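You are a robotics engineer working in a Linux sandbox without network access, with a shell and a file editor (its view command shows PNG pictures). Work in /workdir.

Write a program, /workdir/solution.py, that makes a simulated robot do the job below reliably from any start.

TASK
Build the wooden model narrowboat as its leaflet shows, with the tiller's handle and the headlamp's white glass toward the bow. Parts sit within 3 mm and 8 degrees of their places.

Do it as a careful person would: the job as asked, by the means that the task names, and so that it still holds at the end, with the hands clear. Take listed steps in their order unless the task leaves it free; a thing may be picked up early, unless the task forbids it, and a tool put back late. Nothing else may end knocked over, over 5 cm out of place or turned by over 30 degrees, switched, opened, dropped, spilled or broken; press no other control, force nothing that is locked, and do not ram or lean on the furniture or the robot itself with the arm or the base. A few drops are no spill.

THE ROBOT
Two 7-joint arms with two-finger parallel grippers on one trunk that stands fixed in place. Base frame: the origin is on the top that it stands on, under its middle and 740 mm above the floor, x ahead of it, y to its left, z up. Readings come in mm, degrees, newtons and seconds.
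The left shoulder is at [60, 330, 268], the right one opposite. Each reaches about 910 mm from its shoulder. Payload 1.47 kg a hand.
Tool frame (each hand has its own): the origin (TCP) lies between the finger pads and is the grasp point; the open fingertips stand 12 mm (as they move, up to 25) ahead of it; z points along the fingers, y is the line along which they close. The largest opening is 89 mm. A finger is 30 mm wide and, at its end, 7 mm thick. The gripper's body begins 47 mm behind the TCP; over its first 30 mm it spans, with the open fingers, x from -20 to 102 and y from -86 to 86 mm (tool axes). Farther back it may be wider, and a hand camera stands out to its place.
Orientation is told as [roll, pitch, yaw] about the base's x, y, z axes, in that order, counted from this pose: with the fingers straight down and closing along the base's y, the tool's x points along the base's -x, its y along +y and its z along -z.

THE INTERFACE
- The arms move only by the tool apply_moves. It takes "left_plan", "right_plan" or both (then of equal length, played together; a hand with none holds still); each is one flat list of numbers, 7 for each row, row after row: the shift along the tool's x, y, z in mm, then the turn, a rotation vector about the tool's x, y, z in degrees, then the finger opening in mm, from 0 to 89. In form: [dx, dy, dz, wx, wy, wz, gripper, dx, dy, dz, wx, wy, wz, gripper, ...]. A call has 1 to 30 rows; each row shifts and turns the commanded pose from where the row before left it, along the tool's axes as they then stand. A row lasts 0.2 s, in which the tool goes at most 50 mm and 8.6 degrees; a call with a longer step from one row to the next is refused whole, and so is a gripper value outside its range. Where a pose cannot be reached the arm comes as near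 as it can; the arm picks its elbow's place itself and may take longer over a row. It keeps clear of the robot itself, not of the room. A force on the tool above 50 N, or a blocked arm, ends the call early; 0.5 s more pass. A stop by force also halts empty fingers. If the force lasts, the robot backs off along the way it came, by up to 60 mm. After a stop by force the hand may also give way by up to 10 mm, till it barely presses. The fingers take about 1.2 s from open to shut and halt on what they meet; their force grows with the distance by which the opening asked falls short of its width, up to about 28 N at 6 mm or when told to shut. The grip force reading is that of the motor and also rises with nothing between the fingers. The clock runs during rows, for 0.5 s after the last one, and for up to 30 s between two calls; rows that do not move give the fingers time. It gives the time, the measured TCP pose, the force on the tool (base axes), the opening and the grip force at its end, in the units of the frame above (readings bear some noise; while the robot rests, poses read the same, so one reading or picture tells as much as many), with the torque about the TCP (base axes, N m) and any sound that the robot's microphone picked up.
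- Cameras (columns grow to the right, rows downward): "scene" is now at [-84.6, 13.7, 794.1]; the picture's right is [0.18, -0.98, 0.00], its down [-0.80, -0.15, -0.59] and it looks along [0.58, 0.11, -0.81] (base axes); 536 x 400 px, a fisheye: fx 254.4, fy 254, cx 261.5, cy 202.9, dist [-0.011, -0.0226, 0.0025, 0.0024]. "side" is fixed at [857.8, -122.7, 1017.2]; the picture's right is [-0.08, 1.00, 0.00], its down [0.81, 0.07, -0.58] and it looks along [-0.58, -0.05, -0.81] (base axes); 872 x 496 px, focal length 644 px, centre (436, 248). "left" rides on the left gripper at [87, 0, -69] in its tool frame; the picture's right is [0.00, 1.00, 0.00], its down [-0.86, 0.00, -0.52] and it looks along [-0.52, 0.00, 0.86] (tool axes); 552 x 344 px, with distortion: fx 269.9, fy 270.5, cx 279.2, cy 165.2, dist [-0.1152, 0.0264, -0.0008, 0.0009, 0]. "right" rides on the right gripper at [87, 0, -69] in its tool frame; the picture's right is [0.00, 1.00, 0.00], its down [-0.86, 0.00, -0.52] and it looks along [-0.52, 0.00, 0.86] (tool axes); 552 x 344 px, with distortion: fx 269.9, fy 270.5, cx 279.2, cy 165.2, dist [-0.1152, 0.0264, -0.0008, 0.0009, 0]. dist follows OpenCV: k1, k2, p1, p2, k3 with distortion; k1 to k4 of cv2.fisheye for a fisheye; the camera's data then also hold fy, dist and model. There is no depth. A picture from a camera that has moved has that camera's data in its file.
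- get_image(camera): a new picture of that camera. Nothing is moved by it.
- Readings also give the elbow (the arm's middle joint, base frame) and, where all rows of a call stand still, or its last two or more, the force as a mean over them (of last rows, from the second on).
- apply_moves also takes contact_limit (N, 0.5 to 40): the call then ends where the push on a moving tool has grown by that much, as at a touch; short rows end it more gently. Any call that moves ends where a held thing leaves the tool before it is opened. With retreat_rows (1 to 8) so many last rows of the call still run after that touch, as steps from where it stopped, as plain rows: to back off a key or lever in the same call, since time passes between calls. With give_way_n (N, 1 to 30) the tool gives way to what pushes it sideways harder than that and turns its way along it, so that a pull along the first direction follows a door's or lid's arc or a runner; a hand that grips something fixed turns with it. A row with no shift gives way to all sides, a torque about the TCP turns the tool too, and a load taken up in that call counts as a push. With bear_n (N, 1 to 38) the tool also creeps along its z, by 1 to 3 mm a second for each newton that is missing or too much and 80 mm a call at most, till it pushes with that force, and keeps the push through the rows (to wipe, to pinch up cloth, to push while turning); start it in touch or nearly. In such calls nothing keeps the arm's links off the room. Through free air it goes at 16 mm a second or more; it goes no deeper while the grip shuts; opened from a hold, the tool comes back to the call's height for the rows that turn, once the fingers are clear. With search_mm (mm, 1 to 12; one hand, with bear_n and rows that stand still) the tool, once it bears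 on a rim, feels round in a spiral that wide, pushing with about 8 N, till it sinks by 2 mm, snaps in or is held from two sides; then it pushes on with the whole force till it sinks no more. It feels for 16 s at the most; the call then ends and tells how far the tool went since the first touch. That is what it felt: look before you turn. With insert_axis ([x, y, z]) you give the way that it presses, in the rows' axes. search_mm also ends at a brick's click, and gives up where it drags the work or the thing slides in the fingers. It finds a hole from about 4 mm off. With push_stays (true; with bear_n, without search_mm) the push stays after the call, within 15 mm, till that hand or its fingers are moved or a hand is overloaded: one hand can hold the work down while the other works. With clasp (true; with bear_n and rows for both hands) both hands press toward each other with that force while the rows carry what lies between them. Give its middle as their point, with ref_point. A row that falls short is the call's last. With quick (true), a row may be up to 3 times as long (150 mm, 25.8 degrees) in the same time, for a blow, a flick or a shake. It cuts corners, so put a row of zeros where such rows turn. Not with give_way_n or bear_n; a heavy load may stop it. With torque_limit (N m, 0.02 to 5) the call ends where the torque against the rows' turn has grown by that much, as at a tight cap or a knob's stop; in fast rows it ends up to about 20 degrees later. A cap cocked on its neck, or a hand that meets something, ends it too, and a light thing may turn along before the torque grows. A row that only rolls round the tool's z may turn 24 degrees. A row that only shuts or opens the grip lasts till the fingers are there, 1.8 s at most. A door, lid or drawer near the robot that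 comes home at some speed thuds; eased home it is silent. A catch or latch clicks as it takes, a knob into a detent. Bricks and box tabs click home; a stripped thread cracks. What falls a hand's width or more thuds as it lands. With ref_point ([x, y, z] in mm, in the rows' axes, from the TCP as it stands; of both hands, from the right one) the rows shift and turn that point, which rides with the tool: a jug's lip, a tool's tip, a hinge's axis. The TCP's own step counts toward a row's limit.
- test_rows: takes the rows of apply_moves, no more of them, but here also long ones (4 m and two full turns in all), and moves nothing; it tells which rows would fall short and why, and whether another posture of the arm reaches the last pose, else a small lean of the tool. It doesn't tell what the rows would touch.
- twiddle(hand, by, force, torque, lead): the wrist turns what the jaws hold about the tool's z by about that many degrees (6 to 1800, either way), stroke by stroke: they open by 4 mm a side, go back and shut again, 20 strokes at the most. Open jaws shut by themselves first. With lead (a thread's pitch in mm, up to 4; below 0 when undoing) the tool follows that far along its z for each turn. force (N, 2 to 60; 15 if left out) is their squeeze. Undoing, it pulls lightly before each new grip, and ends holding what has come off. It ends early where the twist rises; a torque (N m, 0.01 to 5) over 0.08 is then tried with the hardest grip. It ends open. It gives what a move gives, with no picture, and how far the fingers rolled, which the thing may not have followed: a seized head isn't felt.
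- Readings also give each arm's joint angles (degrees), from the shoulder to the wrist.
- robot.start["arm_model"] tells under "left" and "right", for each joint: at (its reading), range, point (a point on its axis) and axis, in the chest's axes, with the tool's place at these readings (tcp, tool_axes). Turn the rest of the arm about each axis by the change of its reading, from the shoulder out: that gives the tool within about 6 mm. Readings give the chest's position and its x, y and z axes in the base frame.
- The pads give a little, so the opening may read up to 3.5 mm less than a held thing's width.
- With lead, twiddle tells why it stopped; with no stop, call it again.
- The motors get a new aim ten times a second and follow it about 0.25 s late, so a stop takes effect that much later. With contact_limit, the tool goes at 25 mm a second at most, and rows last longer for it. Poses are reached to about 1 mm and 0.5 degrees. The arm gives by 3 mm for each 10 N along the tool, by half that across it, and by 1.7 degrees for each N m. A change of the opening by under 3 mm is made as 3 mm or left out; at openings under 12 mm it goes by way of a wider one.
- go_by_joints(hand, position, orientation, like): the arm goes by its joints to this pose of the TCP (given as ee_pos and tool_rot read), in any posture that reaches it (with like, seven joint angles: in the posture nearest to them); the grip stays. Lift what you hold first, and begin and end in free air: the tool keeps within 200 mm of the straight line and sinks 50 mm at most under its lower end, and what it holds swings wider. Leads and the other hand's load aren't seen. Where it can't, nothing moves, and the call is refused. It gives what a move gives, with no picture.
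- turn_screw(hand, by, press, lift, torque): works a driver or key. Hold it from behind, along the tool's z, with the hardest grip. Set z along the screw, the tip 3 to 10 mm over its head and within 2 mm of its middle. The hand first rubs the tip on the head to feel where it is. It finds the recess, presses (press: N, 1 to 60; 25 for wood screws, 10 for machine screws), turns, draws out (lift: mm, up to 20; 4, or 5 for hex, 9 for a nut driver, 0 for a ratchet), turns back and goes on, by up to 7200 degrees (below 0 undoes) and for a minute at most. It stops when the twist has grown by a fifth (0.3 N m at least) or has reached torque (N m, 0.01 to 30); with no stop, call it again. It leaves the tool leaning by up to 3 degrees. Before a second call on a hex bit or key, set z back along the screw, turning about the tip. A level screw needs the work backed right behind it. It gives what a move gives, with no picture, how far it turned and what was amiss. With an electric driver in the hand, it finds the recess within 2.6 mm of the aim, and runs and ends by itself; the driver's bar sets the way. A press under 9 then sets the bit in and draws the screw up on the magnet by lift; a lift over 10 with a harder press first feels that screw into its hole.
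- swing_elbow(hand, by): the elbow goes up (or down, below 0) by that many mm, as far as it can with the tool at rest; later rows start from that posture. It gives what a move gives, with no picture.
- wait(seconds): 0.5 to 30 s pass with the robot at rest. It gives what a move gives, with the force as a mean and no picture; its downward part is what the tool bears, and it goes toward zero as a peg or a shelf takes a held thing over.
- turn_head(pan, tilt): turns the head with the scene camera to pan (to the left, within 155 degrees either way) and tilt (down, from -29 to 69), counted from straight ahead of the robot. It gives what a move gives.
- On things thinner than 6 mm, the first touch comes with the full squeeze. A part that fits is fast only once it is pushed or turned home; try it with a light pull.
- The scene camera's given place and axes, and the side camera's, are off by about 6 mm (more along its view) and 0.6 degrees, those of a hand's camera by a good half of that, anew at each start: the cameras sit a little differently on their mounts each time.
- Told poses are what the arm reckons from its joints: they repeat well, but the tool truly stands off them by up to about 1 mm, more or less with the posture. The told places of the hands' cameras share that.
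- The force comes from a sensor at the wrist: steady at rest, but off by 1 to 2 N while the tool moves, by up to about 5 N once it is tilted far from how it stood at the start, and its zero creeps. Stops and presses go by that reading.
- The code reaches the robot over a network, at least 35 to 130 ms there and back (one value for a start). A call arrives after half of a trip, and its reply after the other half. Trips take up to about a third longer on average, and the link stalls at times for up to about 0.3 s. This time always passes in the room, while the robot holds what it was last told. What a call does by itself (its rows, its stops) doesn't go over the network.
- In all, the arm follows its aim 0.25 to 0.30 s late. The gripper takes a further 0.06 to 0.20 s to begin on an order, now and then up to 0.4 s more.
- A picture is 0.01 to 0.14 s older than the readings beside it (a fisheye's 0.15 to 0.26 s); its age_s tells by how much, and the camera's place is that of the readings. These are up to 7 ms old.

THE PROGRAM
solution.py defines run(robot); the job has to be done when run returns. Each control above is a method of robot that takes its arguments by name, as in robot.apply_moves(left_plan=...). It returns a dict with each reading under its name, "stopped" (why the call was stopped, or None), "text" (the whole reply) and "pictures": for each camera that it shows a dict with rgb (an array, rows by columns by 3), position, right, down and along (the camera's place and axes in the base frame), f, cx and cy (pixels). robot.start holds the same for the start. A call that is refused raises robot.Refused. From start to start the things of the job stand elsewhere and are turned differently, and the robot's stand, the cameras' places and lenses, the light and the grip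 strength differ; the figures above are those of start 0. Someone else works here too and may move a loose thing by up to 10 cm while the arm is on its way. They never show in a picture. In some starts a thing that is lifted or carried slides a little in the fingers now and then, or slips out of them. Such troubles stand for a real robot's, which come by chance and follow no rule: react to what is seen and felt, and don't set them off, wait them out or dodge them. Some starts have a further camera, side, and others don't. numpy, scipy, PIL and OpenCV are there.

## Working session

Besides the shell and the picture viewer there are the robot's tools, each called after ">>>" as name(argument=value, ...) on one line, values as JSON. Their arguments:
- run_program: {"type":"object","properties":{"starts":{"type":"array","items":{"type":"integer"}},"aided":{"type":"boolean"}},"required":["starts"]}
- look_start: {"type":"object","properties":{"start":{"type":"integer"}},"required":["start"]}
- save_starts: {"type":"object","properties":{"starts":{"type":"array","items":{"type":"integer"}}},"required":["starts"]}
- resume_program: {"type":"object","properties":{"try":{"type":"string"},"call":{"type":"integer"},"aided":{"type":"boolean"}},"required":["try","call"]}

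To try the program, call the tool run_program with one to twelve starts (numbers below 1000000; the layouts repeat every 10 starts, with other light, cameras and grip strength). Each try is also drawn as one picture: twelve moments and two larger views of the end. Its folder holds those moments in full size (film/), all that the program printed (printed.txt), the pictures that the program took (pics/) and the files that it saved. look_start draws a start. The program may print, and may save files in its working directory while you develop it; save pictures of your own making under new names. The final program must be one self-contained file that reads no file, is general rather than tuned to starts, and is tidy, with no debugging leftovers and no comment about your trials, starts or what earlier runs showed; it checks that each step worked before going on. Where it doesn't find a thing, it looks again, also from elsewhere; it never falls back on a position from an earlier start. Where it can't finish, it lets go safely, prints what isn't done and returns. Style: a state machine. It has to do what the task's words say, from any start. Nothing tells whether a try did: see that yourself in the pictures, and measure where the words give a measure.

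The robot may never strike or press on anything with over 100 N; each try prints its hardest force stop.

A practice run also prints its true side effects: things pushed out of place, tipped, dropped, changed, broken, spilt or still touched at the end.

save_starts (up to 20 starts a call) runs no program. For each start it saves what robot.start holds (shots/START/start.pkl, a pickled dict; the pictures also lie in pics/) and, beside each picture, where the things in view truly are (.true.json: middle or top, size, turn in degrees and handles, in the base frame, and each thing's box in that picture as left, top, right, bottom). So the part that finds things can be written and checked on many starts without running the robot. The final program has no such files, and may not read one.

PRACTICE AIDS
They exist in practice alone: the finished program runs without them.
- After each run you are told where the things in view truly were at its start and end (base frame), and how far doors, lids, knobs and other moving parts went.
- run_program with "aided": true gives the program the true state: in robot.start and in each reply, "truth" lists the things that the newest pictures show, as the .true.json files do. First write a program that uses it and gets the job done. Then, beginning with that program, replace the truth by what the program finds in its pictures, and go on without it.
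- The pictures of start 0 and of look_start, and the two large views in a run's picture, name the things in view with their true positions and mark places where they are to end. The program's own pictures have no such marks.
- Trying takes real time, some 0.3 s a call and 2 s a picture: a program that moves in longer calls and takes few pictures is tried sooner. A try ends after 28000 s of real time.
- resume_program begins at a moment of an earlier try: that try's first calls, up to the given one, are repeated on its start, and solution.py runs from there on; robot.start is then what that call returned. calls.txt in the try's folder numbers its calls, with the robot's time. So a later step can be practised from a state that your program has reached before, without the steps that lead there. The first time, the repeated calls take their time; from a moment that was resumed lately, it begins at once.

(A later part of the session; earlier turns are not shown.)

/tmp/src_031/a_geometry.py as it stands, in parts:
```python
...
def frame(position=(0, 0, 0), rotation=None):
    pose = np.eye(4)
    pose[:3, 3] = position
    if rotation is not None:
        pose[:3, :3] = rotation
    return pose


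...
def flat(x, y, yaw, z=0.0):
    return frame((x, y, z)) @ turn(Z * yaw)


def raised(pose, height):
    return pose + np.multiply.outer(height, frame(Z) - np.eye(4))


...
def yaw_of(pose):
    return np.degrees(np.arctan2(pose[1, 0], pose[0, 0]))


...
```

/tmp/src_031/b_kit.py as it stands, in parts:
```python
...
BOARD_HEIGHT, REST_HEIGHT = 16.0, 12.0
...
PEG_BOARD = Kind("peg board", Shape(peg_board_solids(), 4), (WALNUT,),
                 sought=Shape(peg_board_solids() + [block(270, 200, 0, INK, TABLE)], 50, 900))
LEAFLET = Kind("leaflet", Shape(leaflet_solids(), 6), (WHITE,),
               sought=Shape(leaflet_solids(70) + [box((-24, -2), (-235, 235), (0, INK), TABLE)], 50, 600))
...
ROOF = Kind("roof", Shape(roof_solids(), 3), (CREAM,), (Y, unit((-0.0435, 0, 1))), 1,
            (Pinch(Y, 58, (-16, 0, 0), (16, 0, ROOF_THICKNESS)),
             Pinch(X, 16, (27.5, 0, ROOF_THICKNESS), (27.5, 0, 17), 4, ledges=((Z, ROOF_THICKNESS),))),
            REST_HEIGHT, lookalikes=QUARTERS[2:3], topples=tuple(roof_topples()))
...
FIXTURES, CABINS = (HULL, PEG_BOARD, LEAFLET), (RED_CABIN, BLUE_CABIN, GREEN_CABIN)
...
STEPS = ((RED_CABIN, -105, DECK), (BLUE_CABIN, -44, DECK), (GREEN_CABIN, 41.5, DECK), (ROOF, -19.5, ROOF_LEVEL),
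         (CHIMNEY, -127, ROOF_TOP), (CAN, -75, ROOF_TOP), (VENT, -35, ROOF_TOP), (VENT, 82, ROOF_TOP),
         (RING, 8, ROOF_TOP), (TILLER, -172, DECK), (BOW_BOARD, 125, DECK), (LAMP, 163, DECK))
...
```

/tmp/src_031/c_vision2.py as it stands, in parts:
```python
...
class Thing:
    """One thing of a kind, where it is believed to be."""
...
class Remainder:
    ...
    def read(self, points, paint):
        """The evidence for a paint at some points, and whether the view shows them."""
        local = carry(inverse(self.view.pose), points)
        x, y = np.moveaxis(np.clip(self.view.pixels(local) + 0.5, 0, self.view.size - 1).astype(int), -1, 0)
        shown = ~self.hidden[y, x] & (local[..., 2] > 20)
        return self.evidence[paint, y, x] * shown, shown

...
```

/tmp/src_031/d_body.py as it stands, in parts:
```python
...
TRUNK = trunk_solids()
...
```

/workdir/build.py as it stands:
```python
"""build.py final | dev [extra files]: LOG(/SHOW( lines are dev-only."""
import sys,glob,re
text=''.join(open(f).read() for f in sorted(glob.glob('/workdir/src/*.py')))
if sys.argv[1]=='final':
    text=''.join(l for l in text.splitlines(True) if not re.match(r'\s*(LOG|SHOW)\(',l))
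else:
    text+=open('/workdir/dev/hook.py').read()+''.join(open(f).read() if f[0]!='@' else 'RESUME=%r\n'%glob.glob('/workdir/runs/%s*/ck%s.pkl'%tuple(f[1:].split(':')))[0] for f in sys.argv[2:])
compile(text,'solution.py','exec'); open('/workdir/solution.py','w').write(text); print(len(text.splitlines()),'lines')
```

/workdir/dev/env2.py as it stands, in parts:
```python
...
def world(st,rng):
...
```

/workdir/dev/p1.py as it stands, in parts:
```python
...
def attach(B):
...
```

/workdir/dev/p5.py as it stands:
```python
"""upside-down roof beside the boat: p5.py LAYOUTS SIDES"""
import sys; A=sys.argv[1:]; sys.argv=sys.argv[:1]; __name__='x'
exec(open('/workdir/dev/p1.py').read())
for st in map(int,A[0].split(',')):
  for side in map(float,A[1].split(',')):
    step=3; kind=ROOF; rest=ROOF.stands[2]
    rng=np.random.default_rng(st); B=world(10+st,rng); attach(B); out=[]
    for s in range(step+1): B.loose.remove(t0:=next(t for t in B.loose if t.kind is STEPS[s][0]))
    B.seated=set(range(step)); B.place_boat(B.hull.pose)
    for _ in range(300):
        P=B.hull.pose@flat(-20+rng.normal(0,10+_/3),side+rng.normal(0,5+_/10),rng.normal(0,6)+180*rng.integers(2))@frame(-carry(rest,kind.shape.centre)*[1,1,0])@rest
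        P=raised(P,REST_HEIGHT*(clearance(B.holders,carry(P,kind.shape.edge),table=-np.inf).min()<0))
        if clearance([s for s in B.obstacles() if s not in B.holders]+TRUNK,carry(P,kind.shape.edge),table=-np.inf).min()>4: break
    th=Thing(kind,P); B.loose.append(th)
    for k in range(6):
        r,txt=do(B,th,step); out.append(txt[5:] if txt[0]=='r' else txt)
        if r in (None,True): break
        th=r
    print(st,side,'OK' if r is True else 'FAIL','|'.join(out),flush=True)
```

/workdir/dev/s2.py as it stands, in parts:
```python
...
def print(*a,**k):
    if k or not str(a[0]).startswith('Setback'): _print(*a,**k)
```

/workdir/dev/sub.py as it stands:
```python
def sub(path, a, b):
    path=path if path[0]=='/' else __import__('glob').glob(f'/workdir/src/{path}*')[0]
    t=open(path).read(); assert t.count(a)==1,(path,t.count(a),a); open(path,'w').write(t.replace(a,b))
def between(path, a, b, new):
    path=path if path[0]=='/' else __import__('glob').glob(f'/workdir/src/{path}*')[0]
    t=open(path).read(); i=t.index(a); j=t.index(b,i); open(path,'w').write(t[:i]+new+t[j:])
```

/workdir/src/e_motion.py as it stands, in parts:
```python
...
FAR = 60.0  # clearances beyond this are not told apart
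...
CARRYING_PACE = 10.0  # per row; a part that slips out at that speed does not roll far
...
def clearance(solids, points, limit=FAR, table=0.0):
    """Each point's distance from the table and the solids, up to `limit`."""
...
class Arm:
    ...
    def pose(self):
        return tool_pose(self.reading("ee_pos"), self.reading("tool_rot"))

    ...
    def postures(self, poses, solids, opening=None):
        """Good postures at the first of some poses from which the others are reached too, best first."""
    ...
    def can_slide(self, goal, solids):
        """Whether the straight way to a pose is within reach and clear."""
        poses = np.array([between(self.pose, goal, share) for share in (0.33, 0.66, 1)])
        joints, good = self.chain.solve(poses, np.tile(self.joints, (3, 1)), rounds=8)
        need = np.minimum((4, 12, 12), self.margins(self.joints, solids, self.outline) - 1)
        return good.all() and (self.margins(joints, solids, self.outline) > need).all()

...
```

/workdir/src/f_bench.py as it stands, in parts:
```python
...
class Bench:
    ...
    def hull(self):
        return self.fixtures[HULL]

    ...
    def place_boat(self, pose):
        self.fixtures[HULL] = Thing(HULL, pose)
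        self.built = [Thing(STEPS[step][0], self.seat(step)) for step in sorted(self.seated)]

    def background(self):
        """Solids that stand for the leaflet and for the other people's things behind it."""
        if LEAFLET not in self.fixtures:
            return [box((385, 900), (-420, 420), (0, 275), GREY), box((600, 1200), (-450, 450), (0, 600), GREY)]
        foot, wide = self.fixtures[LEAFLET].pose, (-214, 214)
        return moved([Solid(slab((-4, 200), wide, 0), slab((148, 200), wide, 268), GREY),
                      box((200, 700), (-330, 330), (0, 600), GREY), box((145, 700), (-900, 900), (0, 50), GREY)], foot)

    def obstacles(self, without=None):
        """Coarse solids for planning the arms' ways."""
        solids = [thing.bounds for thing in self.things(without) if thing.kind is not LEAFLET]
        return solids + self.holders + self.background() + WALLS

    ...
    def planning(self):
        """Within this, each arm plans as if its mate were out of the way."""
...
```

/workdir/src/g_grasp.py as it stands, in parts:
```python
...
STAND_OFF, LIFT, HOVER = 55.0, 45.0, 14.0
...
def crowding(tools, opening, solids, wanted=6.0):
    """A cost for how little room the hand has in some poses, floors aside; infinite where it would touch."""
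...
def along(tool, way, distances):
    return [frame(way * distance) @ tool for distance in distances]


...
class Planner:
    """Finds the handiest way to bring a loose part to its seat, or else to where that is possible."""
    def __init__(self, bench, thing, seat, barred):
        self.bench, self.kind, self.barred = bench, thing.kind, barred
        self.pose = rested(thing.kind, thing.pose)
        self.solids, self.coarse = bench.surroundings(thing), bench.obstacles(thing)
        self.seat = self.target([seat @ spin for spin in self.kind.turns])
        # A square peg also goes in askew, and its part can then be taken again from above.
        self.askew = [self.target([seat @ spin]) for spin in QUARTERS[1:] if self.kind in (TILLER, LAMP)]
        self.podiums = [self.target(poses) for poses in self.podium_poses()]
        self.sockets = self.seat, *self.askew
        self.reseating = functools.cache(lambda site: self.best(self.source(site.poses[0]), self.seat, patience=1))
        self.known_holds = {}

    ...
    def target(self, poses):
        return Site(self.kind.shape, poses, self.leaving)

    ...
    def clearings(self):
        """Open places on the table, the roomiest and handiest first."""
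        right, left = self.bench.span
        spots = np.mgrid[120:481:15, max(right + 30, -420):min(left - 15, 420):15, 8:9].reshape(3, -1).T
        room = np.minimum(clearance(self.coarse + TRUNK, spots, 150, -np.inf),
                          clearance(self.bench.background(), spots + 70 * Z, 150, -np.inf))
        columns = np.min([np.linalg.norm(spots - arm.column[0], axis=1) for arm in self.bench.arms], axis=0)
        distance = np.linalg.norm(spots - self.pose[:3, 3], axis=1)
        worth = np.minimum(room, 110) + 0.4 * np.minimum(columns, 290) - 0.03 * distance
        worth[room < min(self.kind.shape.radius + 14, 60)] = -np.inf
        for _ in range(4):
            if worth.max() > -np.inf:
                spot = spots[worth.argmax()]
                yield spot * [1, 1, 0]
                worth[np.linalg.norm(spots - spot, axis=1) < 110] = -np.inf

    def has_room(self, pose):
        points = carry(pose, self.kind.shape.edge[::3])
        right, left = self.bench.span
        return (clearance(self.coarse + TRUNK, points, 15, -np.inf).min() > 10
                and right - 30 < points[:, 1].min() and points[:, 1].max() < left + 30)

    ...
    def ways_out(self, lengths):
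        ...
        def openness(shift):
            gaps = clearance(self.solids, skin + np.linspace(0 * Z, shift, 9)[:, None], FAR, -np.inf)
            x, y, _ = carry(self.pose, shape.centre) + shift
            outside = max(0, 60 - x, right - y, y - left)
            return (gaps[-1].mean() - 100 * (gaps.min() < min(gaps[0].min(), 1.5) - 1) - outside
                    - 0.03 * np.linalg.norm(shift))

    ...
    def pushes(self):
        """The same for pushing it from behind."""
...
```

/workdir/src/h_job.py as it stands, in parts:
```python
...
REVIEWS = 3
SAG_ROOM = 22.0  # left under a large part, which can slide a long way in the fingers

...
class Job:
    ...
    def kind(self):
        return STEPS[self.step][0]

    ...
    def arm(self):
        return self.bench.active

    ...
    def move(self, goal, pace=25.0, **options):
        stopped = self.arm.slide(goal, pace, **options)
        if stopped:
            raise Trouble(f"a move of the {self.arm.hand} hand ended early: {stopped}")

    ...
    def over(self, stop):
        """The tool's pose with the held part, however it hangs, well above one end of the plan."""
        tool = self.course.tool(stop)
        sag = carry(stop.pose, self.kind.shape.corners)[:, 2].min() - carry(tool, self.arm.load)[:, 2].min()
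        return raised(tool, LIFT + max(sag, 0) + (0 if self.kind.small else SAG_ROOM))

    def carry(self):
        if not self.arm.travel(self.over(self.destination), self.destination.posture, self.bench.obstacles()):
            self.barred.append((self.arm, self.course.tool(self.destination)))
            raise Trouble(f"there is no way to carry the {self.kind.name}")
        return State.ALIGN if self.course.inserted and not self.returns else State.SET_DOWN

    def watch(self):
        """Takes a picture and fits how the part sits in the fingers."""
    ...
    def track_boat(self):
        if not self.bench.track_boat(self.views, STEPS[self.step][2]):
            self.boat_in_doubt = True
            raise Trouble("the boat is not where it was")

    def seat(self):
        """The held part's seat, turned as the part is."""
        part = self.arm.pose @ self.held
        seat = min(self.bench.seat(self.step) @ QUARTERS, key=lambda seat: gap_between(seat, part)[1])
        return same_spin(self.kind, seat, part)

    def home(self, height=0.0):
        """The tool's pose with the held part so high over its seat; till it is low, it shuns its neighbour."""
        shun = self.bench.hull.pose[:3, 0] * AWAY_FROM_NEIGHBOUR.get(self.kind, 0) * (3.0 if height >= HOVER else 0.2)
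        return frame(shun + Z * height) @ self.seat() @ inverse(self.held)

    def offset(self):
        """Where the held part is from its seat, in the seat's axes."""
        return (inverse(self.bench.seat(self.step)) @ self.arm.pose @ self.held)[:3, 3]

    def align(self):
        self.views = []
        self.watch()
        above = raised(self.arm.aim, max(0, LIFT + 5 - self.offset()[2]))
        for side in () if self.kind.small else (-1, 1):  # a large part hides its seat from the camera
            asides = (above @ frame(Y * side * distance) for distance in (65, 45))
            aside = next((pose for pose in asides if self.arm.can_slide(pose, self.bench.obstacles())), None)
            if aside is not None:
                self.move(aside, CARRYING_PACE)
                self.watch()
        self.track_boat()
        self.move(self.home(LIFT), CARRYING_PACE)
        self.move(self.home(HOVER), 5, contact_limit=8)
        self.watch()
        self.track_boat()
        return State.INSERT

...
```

```bash
cd /workdir && cp -r src /tmp/src_ctx13_0 && cat dev/sub.py && cat > /tmp/e.py <<'EOF'
exec(open('/workdir/dev/sub.py').read())
sub('g_grasp','''        room = np.minimum(clearance(self.coarse + TRUNK, spots, 150, -np.inf),
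                          clearance(self.bench.background(), spots + 70 * Z, 150, -np.inf))
''','''        axis = spots + np.outer((-1, -0.5, 0, 0.5, 1), Y)[:, None] * max(0, self.kind.shape.radius - 38)
        room = np.minimum(clearance(self.clutter, axis, 150, -np.inf),
                          clearance(self.bench.background(), axis + 70 * Z, 150, -np.inf)).min(0)
''')
sub('g_grasp','''worth[room < min(self.kind.shape.radius + 14, 60)] = -np.inf''','''worth[room < min(self.kind.shape.radius + 14, 50)] = -np.inf''')
sub('g_grasp','''        return (clearance(self.coarse + TRUNK, points, 15, -np.inf).min() > 10
                and right - 30 < points[:, 1].min() and points[:, 1].max() < left + 30)''','''        brim = max(30, 0.8 * self.kind.shape.radius)
        return (clearance(self.clutter, points, 15, -np.inf).min() > 10
                and right - brim < points[:, 1].min() and points[:, 1].max() < left + brim)''')
sub('g_grasp','''        self.seat = self.target([seat @ spin for spin in self.kind.turns])
''','''        self.clutter = TRUNK + [solid for solid in self.coarse if self.kind is not ROOF or solid not in bench.holders]
        self.seat = self.target([seat @ spin for spin in self.kind.turns])
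''')
sub('g_grasp','''            return (gaps[-1].mean() - 100''','''            above = clearance(self.solids, skin + shift + 70 * Z, FAR, -np.inf)
            return ((gaps[-1] + above).mean() / 2 - 100''')
EOF
python /tmp/e.py; grep -n "FAR" src/*.py | head; (DROP=1 timeout 570 python dev/p5.py 3,5,0,1,2 110,-100 > /tmp/a.txt 2>&1 &) ; DROP=1 timeout 560 python dev/p5.py 9,8,4,6,7 110,-100 > /tmp/b.txt 2>&1; sleep 10; cat /tmp/a.txt /tmp/b.txt
```

```text
def sub(path, a, b):
    path=path if path[0]=='/' else __import__('glob').glob(f'/workdir/src/{path}*')[0]
    t=open(path).read(); assert t.count(a)==1,(path,t.count(a),a); open(path,'w').write(t.replace(a,b))
def between(path, a, b, new):
    path=path if path[0]=='/' else __import__('glob').glob(f'/workdir/src/{path}*')[0]
    t=open(path).read(); i=t.index(a); j=t.index(b,i); open(path,'w').write(t[:i]+new+t[j:])
src/e_motion.py:5:FAR = 60.0  # clearances beyond this are not told apart
src/e_motion.py:18:def clearance(solids, points, limit=FAR, table=0.0):
src/e_motion.py:101:        gaps = [(clearance(solids + TRUNK, balls[:, outer], FAR + 50) - radii[outer]).min(1),
src/g_grasp.py:328:            gaps = clearance(self.solids, skin + np.linspace(0 * Z, shift, 9)[:, None], FAR, -np.inf)
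src/g_grasp.py:331:            above = clearance(self.solids, skin + shift + 70 * Z, FAR, -np.inf)
3 110.0 OK 178 l153 45/88 DET[360 263] 6+3sT|0 l28 0/0
3 -100.0 OK 178 l1383 30/30 DET[360 137]|178 l139 60/73 DET[360 251] 3+3sT|0 l28 0/0
5 110.0 OK 178 l172 60/77 DET[360 126] 4+1sT|0 l31 0/0
5 -100.0 OK 178 l1396 30/30 DETR[360 270] 4+6s|178 l145 60/73 DET[360 126] 6+1sT|0 l31 0/0
0 110.0 OK 178 r185 60/77 DET[345 324] 5+1sT|0 r31 0/0
0 -100.0 FAIL DRAG l8 0 [ 31. -18.] low16.3 5s|NONE[  96 -118]^178 20s
1 110.0 OK 178 l188 45/88 DET[315 109] 5+3sT|0 l82 0/0
1 -100.0 FAIL DRAG r6 0 [-25. -25.] low16.3 5s|NONE[ 84 122]^178 31s
2 110.0 OK 178 r180 60/77 DET[345 294] 21+2sT|0 r26 0/0
2 -100.0 OK 178 r188 45/88 DET[340 297] 4+3sT|0 r25 0/0
9 110.0 OK 178 r1335 0/0 DET[ 465 -390] 4+3s|178 r1319 0/0 DET[ 465 -390] 6+0s|178 r1328 0/0 DET[315 240] 4+5s|178 l142 60/73 DET[315 189] 5+4sT|0 l28 0/0
9 -100.0 FAIL DRAG r6 0 [-31. -18.] low16.3 8s|NONE[ 89 130]^178 35s
8 110.0 FAIL 178 l206 60/77 DET[123  35] 11+1sT|NONE[120  30]^0 30s
8 -100.0 OK 178 l202 45/88 DET[375 381] 15+3sT|0 l34 0/0
4 110.0 OK 178 l130 45/88 DET[360 415] 8+4sT|0 l31 0/0
4 -100.0 OK 178 r1348 0/0 DET[375 199] 15+3s|178 l168 60/77 DET[363 414] 5+6sT|0 l29 0/0
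6 110.0 OK 178 l139 45/88 DET[345 381] 7+1sT|0 l33 0/0
6 -100.0 OK DRAG r11 0 [-25. -25.] low16.3 3s|178 l1380 30/30 DET[465 375] 6+2s|178 l138 60/73 DET[350 378]T|0 l30 0/0
7 110.0 OK 178 l168 60/77 DET[348 410] 4+1sT|0 l31 0/0
7 -100.0 FAIL DRAG r12 0 [-31. -18.] low16.3 5s|NONE[110  84]^178 21s
```

```bash
cd /workdir && cat > dev/p7.py <<'EOF'
"""why no push: p7.py LAYOUT SIDE"""
import sys; A=sys.argv[1:]; sys.argv=sys.argv[:1]; __name__='x'
exec(open('/workdir/dev/p1.py').read())
for st in map(int,A[0].split(',')):
  for side in map(float,A[1].split(',')):
    step=3; kind=ROOF; rest=ROOF.stands[2]
    rng=np.random.default_rng(st); B=world(10+st,rng); attach(B); out=[]
    for s in range(step+1): B.loose.remove(t0:=next(t for t in B.loose if t.kind is STEPS[s][0]))
    B.seated=set(range(step)); B.place_boat(B.hull.pose)
    for _ in range(300):
        P=B.hull.pose@flat(-20+rng.normal(0,10+_/3),side+rng.normal(0,5+_/10),rng.normal(0,6)+180*rng.integers(2))@frame(-carry(rest,kind.shape.centre)*[1,1,0])@rest
        P=raised(P,REST_HEIGHT*(clearance(B.holders,carry(P,kind.shape.edge),table=-np.inf).min()<0))
        if clearance([s for s in B.obstacles() if s not in B.holders]+TRUNK,carry(P,kind.shape.edge),table=-np.inf).min()>4: break
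    th=Thing(kind,P); B.loose.append(th)
    print(st,'hull',B.hull.pose[:2,3].round(),round(yaw_of(B.hull.pose)),'roof',th.centre.round(),round(yaw_of(P)),'span',np.round(B.span),'leaf',B.fixtures[LEAFLET].pose[:2,3].round(),'peg',B.fixtures[PEG_BOARD].pose[:2,3].round())
    pl=Planner(B,th,B.seat(step),[])
    with B.planning():
        for shift,choices in pl.pushes():
            o=[]
            for hold in choices:
                path = along(pl.pose @ hold.tool, shift, (0, 0.25, 0.5, 0.75, 1)); path = [raised(path[0], STAND_OFF), *path, raised(path[-1], STAND_OFF)]
                o.append((round(min(crowding(path,0,pl.solids,4),99)),round(min(99,crowding(path[:2],0,th.solids,2))),''.join(a.hand[0] for a in B.arms if a.postures(path,pl.coarse,0))))
            print(shift.round(),path[1][:3,3].round(),o)
EOF
sed -n 1,153p src/d_body.py | grep -n "TRUNK" -A6 | head -40; (DROP=1 timeout 500 python dev/p7.py 0,1 -100 > /tmp/a.txt 2>&1 &) ; DROP=1 timeout 500 python dev/p7.py 9,7 -100 > /tmp/b.txt 2>&1; sleep 3; cat /tmp/a.txt /tmp/b.txt
```

```text
78:TRUNK = trunk_solids()
79-
80-
81-class Chain:
82-    """Kinematics of one arm, and balls that fill its links."""
83-
84-    UPPER_ARM, FOREARM, WRIST = slice(0, 7), slice(7, 18), slice(18, None)
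0 hull [210. -70.] -77 roof [107. -84.   8.] 95 span [-538.  375.] leaf [439. -61.] peg [ 294. -423.]
[-17. -55.   0.] [144.  39.  27.] [(99, 0, ''), (99, 0, ''), (99, 0, ''), (99, 0, '')]
[-17. -55.   0.] [145.  41.  28.] [(99, 99, ''), (99, 0, ''), (99, 99, ''), (99, 0, 'lr')]
[-17. -55.   0.] [147.  49.  26.] [(99, 0, 'lr'), (99, 0, 'lr'), (99, 0, 'lr'), (99, 0, 'lr')]
[ -2. -58.   0.] [112.  60.  27.] [(99, 0, ''), (99, 0, ''), (99, 0, ''), (99, 0, '')]
[ -2. -58.   0.] [112.  62.  28.] [(99, 99, ''), (99, 0, ''), (99, 99, ''), (99, 0, '')]
[ -2. -58.   0.] [112.  70.  26.] [(99, 99, ''), (99, 0, ''), (99, 99, ''), (99, 0, '')]
[ 13. -57.   0.] [74. 57. 27.] [(99, 0, ''), (99, 0, ''), (99, 0, ''), (99, 0, '')]
[ 13. -57.   0.] [74. 59. 28.] [(99, 99, ''), (99, 0, ''), (99, 99, ''), (99, 0, '')]
[ 13. -57.   0.] [72. 67. 26.] [(99, 99, ''), (99, 0, ''), (99, 99, ''), (99, 0, '')]
1 hull [205.  80.] -90 roof [109.  97.   8.] -88 span [-410.  543.] leaf [393. 130.] peg [ 245. -302.]
[-41.  41.   0.] [158.  48.  27.] [(99, 0, 'lr'), (99, 0, 'lr'), (99, 0, 'lr'), (99, 0, '')]
[-41.  41.   0.] [159.  46.  28.] [(99, 99, 'lr'), (99, 99, 'lr'), (99, 99, 'lr'), (99, 99, '')]
[-41.  41.   0.] [165.  40.  26.] [(99, 0, 'lr'), (99, 99, 'lr'), (99, 0, 'lr'), (99, 99, '')]
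[-29.  50.   0.] [163.   4.  27.] [(99, 0, 'lr'), (99, 0, 'lr'), (99, 0, 'lr'), (99, 0, '')]
[-29.  50.   0.] [164.   2.  28.] [(99, 99, 'lr'), (99, 0, 'lr'), (99, 99, 'r'), (99, 0, '')]
[-29.  50.   0.] [168.  -5.  26.] [(99, 0, 'lr'), (99, 0, 'lr'), (99, 0, 'lr'), (99, 0, '')]
[-15.  56.   0.] [147. -44.  27.] [(99, 0, ''), (99, 0, ''), (99, 0, ''), (99, 0, '')]
[-15.  56.   0.] [147. -46.  28.] [(99, 99, 'lr'), (99, 0, 'lr'), (99, 99, 'r'), (99, 0, '')]
[-15.  56.   0.] [149. -54.  26.] [(99, 99, 'lr'), (99, 0, 'lr'), (99, 99, 'lr'), (99, 0, 'lr')]
9 hull [205. -20.] -90 roof [107.  99.   8.] 90 span [-478.  330.] leaf [387. -10.] peg [ 210. -367.]
[-29.  50.   0.] [157.  12.  27.] [(99, 0, 'lr'), (99, 0, 'lr'), (99, 0, 'lr'), (99, 0, '')]
[-29.  50.   0.] [158.  10.  28.] [(99, 0, 'lr'), (99, 0, 'lr'), (99, 0, 'r'), (99, 0, '')]
[-29.  50.   0.] [162.   3.  26.] [(99, 0, 'lr'), (99, 0, 'lr'), (99, 0, 'lr'), (99, 0, '')]
[-15.  56.   0.] [144. -41.  27.] [(99, 0, ''), (99, 0, ''), (99, 0, ''), (99, 0, '')]
[-15.  56.   0.] [145. -43.  28.] [(99, 99, 'lr'), (99, 0, 'lr'), (99, 99, 'r'), (99, 0, '')]
[-15.  56.   0.] [147. -51.  26.] [(99, 0, 'lr'), (99, 0, 'lr'), (99, 0, 'lr'), (99, 0, 'lr')]
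[-0. 58.  0.] [107. -43.  27.] [(99, 0, ''), (99, 0, ''), (99, 0, ''), (99, 0, '')]
[-0. 58.  0.] [107. -45.  28.] [(99, 99, ''), (99, 0, ''), (99, 99, ''), (99, 0, '')]
[-0. 58.  0.] [107. -54.  26.] [(99, 0, ''), (99, 0, ''), (99, 0, ''), (99, 0, '')]
7 hull [224.  27.] -93 roof [127.  52.   8.] -95 span [-466.  478.] leaf [438.  37.] peg [ 259. -360.]
[-44.  87.   0.] [171. -36.  27.] [(99, 0, ''), (99, 0, 'lr'), (99, 0, ''), (99, 0, '')]
[-44.  87.   0.] [172. -37.  28.] [(99, 0, 'lr'), (99, 0, 'lr'), (99, 0, 'r'), (99, 0, '')]
[-44.  87.   0.] [176. -45.  26.] [(99, 0, 'lr'), (99, 0, 'lr'), (99, 0, 'lr'), (99, 0, '')]
[-20.  96.   0.] [157. -90.  27.] [(99, 0, 'lr'), (99, 0, 'lr'), (99, 0, 'r'), (99, 0, '')]
[-20.  96.   0.] [157. -92.  28.] [(99, 99, 'l'), (99, 0, 'l'), (99, 99, ''), (99, 0, '')]
[-20.  96.   0.] [ 159. -100.   26.] [(99, 99, 'l'), (99, 0, 'l'), (99, 99, 'l'), (99, 0, 'l')]
[-39.  43.   0.] [173.   1.  27.] [(99, 0, 'lr'), (99, 0, 'lr'), (99, 0, 'lr'), (99, 0, '')]
[-39.  43.   0.] [174.  -0.  28.] [(99, 99, 'lr'), (99, 2, 'lr'), (99, 99, 'lr'), (99, 2, '')]
[-39.  43.   0.] [179.  -6.  26.] [(99, 0, 'lr'), (99, 0, 'lr'), (99, 0, 'lr'), (99, 0, 'lr')]
```

```bash
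cd /workdir && cat > /tmp/e.py <<'EOF'
exec(open('/workdir/dev/sub.py').read())
between('h_job','''        above = raised(self.arm.aim, max(0, LIFT + 5 - self.offset()[2]))
''','''        self.track_boat()
        self.move(self.home(LIFT), CARRYING_PACE)''','''        if not self.kind.small:  # it hides its seat from the camera, and is held aside: best away from the trunk
            above = raised(self.arm.aim, max(0, LIFT + 5 - self.offset()[2]))
            asides = (above @ frame(Y * np.copysign(1, above[0, 1]) * distance) for distance in (65, 45, -65, -45))
            aside = next((pose for pose in asides if self.arm.can_slide(pose, self.bench.obstacles())), None)
            if aside is not None:
                self.move(aside, CARRYING_PACE)
                self.watch()
''')
sub('h_job','''(0 if self.kind.small else SAG_ROOM))''','''SAG_ROOM * (self.kind in CABINS))''')
sub('h_job','''left under a large part, which can''','''left under a cabin, which can''')
EOF
python /tmp/e.py; cat dev/hook.py dev/s1.py; cat dev/lg2.sh dev/lg3.sh; python build.py dev dev/s1.py
```

```text
import pickle,time,traceback,os,types
_T0=time.time(); _N=[0,0]; _J=[None]; _SEEN=set()
def _f(x):
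    if isinstance(x,np.ndarray) and x.shape==(4,4): return f"<{' '.join(f'{v:.2f}' for v in x[:3,3])} | {' '.join(f'{v:.2f}' for v in rotvec_of(x))}>"
    if isinstance(x,np.ndarray): return '['+' '.join(f'{v:.2f}' for v in x.ravel())+']'
    if isinstance(x,(float,np.floating)): return f'{x:.2f}'
    if isinstance(x,(list,tuple)): return '('+' '.join(map(_f,x))+')'
    if isinstance(x,Thing): return f'{x.kind.name}@{_f(x.centre.round(1))}t{angle_between(x.pose[:3,2],Z):.0f}m{x.merit:.2f}'
    if isinstance(x,Kind): return x.name
    return str(x)
def LOG(*a):
    with open('log.txt','a') as f: print(f'{time.time()-_T0:5.0f} c{_N[0]}',*map(_f,a),file=f)
def SHOW(tag,v,items,screens=()):
    s=3; im=cv2.resize(np.clip(v.colours,0,255).astype('u1')[:,:,::-1],None,fx=s,fy=s,interpolation=cv2.INTER_CUBIC)
    for k,(sh,T) in enumerate(items):
        scr=list(screens)+[q for s2,T2 in items[:k] for q in moved(s2.solids,T2)]
        for u in outline(v,sh,T,scr,2)[1]: cv2.circle(im,tuple((((u+.5)*s-.5)*8).astype(int)),7,((0,255,0),(255,0,255),(255,255,0))[k%3],-1,cv2.LINE_AA,3)
    _N[1]+=1; cv2.imwrite(f'o{_N[1]:03d}_{tag}.jpg',im[::-1,::-1]); LOG('  shown',f'o{_N[1]:03d}')
def _truth(T,j):
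    for t in T:
        if j.kind.name in t['name'] and j.held is None and _J[1].name=='SEARCH' and str(t['centre']) not in _SEEN:
            _SEEN.add(str(t['centre'])); LOG('  true-lost',t['name'],np.array(t['centre']),'hull',carry(inverse(j.bench.hull.pose),t['centre']),'tilt',t['tilt'],'yaw',t['yaw'])
        if j.kind.name in t['name'] and j.held is not None:
            P=j.arm.pose@j.held; d=np.array(t['centre'])-carry(P,j.kind.shape.centre)
            if np.linalg.norm(d)<60: LOG('  true-held',d,'tool',d@j.arm.pose[:3,:3],'tilt',t['tilt'],angle_between(P[:3,2],Z),'yaw',t['yaw'],yaw_of(P))
class _Spy:
    def __init__(s,r): s.r=r; s.start=r.start; s.Refused=r.Refused
    def __getattr__(s,n):
        f=getattr(s.r,n)
        def g(**k):
            _N[0]+=1
            try: r=BEFORE(s.r,n,k) or f(**k)
            except s.Refused as e: LOG('  REFUSED',n,str(e)[:300],k.get('hand'),np.array(k.get('like',0)),*[a.joints for a in _J[0].bench.arms]); raise
            r=AFTER(s.r,n,k,r)
            if n=='get_image' and r.get('truth') and _J[0] and _J[0].step is not None: _truth(r['truth'],_J[0])
            if r.get('stopped'): LOG('  stopped',n,r['stopped'])
            if 'search_mm' in k or 'bear_n' in k or 'heard' in r['text'] or 'sound' in r['text'].lower(): LOG('  text',' / '.join(l for l in r['text'].splitlines() if not l.startswith(('left_','right_','chest','head','time')))[:600])
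            return r
        return g
_KINDS={k.name:k for k in PARTS+FIXTURES}
class _P(pickle.Pickler):
    def persistent_id(s,o):
        if isinstance(o,_Spy): return ('robot',)
        if isinstance(o,Kind): return ('kind',o.name)
        if isinstance(o,State): return ('state',o.name)
        if isinstance(o,type) and o.__module__==Kind.__module__: return ('class',o.__name__)
def _load(path,robot):
    class U(pickle.Unpickler):
        def persistent_load(s,p): return robot if p[0]=='robot' else _KINDS[p[1]] if p[0]=='kind' else State[p[1]] if p[0]=='state' else globals()[p[1]]
    return U(open(path,'rb')).load()
RESUME=None
def _mark(job,state):
    LOG('==',state.name, job.kind.name if job.step is not None else '', 't=%.0f'%job.bench.active.readings['time'])
    if state.name in ('CHOOSE','ALIGN','INSERT'):
        v=job.views; job.views=[]; r=job.bench.active.readings; r.pop('pictures',None)
        _P(open(f'ck{_N[0]}.pkl','wb')).dump((job,state,_N[0])); job.views=v
_step0=Job.advance
def _step(self,state):
    _J[0]=self; _J[1:]=[state]; _mark(self,state)
    if STOP(self,state): return State.DONE
    try: return _step0(self,state)
    except Exception: LOG(traceback.format_exc()); print(traceback.format_exc()[-700:]); return State.DONE
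Job.advance=_step
def STOP(job,state): return False
def AFTER(robot,n,k,r): return r
def BEFORE(robot,n,k): return None
def run(robot):
    robot=_Spy(robot)
    if RESUME:
        job,state,_N[0]=_load(RESUME,robot); job.run(state)
    else: Job(robot).run()
def STOP(job,state): return time.time()-_T0>4500
#!/bin/bash
# short log: plans, troubles, searches, inserts
grep -E "plan |DROP|true-lost|TROUBLE|stock|inspect|searched|pushed|descended|no route|REFUSED|touched|examine .* 3 |slid|== (FINISH|REVIEW)|Traceback|Error" /workdir/runs/$1*/log.txt | grep -v -E "${2:-NOTHING}" | sed 's/^ *//; s/; the commanded pose.*//; s/\(\.[0-9]\)[0-9]\b/\1/g' | cut -c1-${W:-135}
#!/bin/bash
# lg3.sh RUN FROM TO : very short log between two calls
grep -E "plan |DROP|true-lost|TROUBLE|inspect|searched|no route|REFUSED|touched|slid|Traceback|Error|check |${X:-NOTHING}" /workdir/runs/$1*/log.txt | awk -v a=${2:-0} -v b=${3:-99999} '{c=substr($2,2)+0} c>=a&&c<=b' | sed -E 's/^ *[0-9]+ //; s/; the commanded pose.*//; s/([0-9]{2})\.[0-9]+/\1/g; s/(\.[0-9])[0-9]\b/\1/g; s/(model|mushroom|cabin|water|life|the|of|held thing) //g; s/ +/ /g; s/TROUBLE.*practice.*/./; s/stopped in row.*force.*/FORCE/' | grep -v '^c[0-9]* \.$' | awk '{k=$0; sub(/^c[0-9]+ /,"",k); gsub(/[-0-9.]+/,"",k); if (k!=p && k!=pp || k!=ppp) print; ppp=pp; pp=p; p=k}' | cut -c1-${W:-110}
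2833 lines
```

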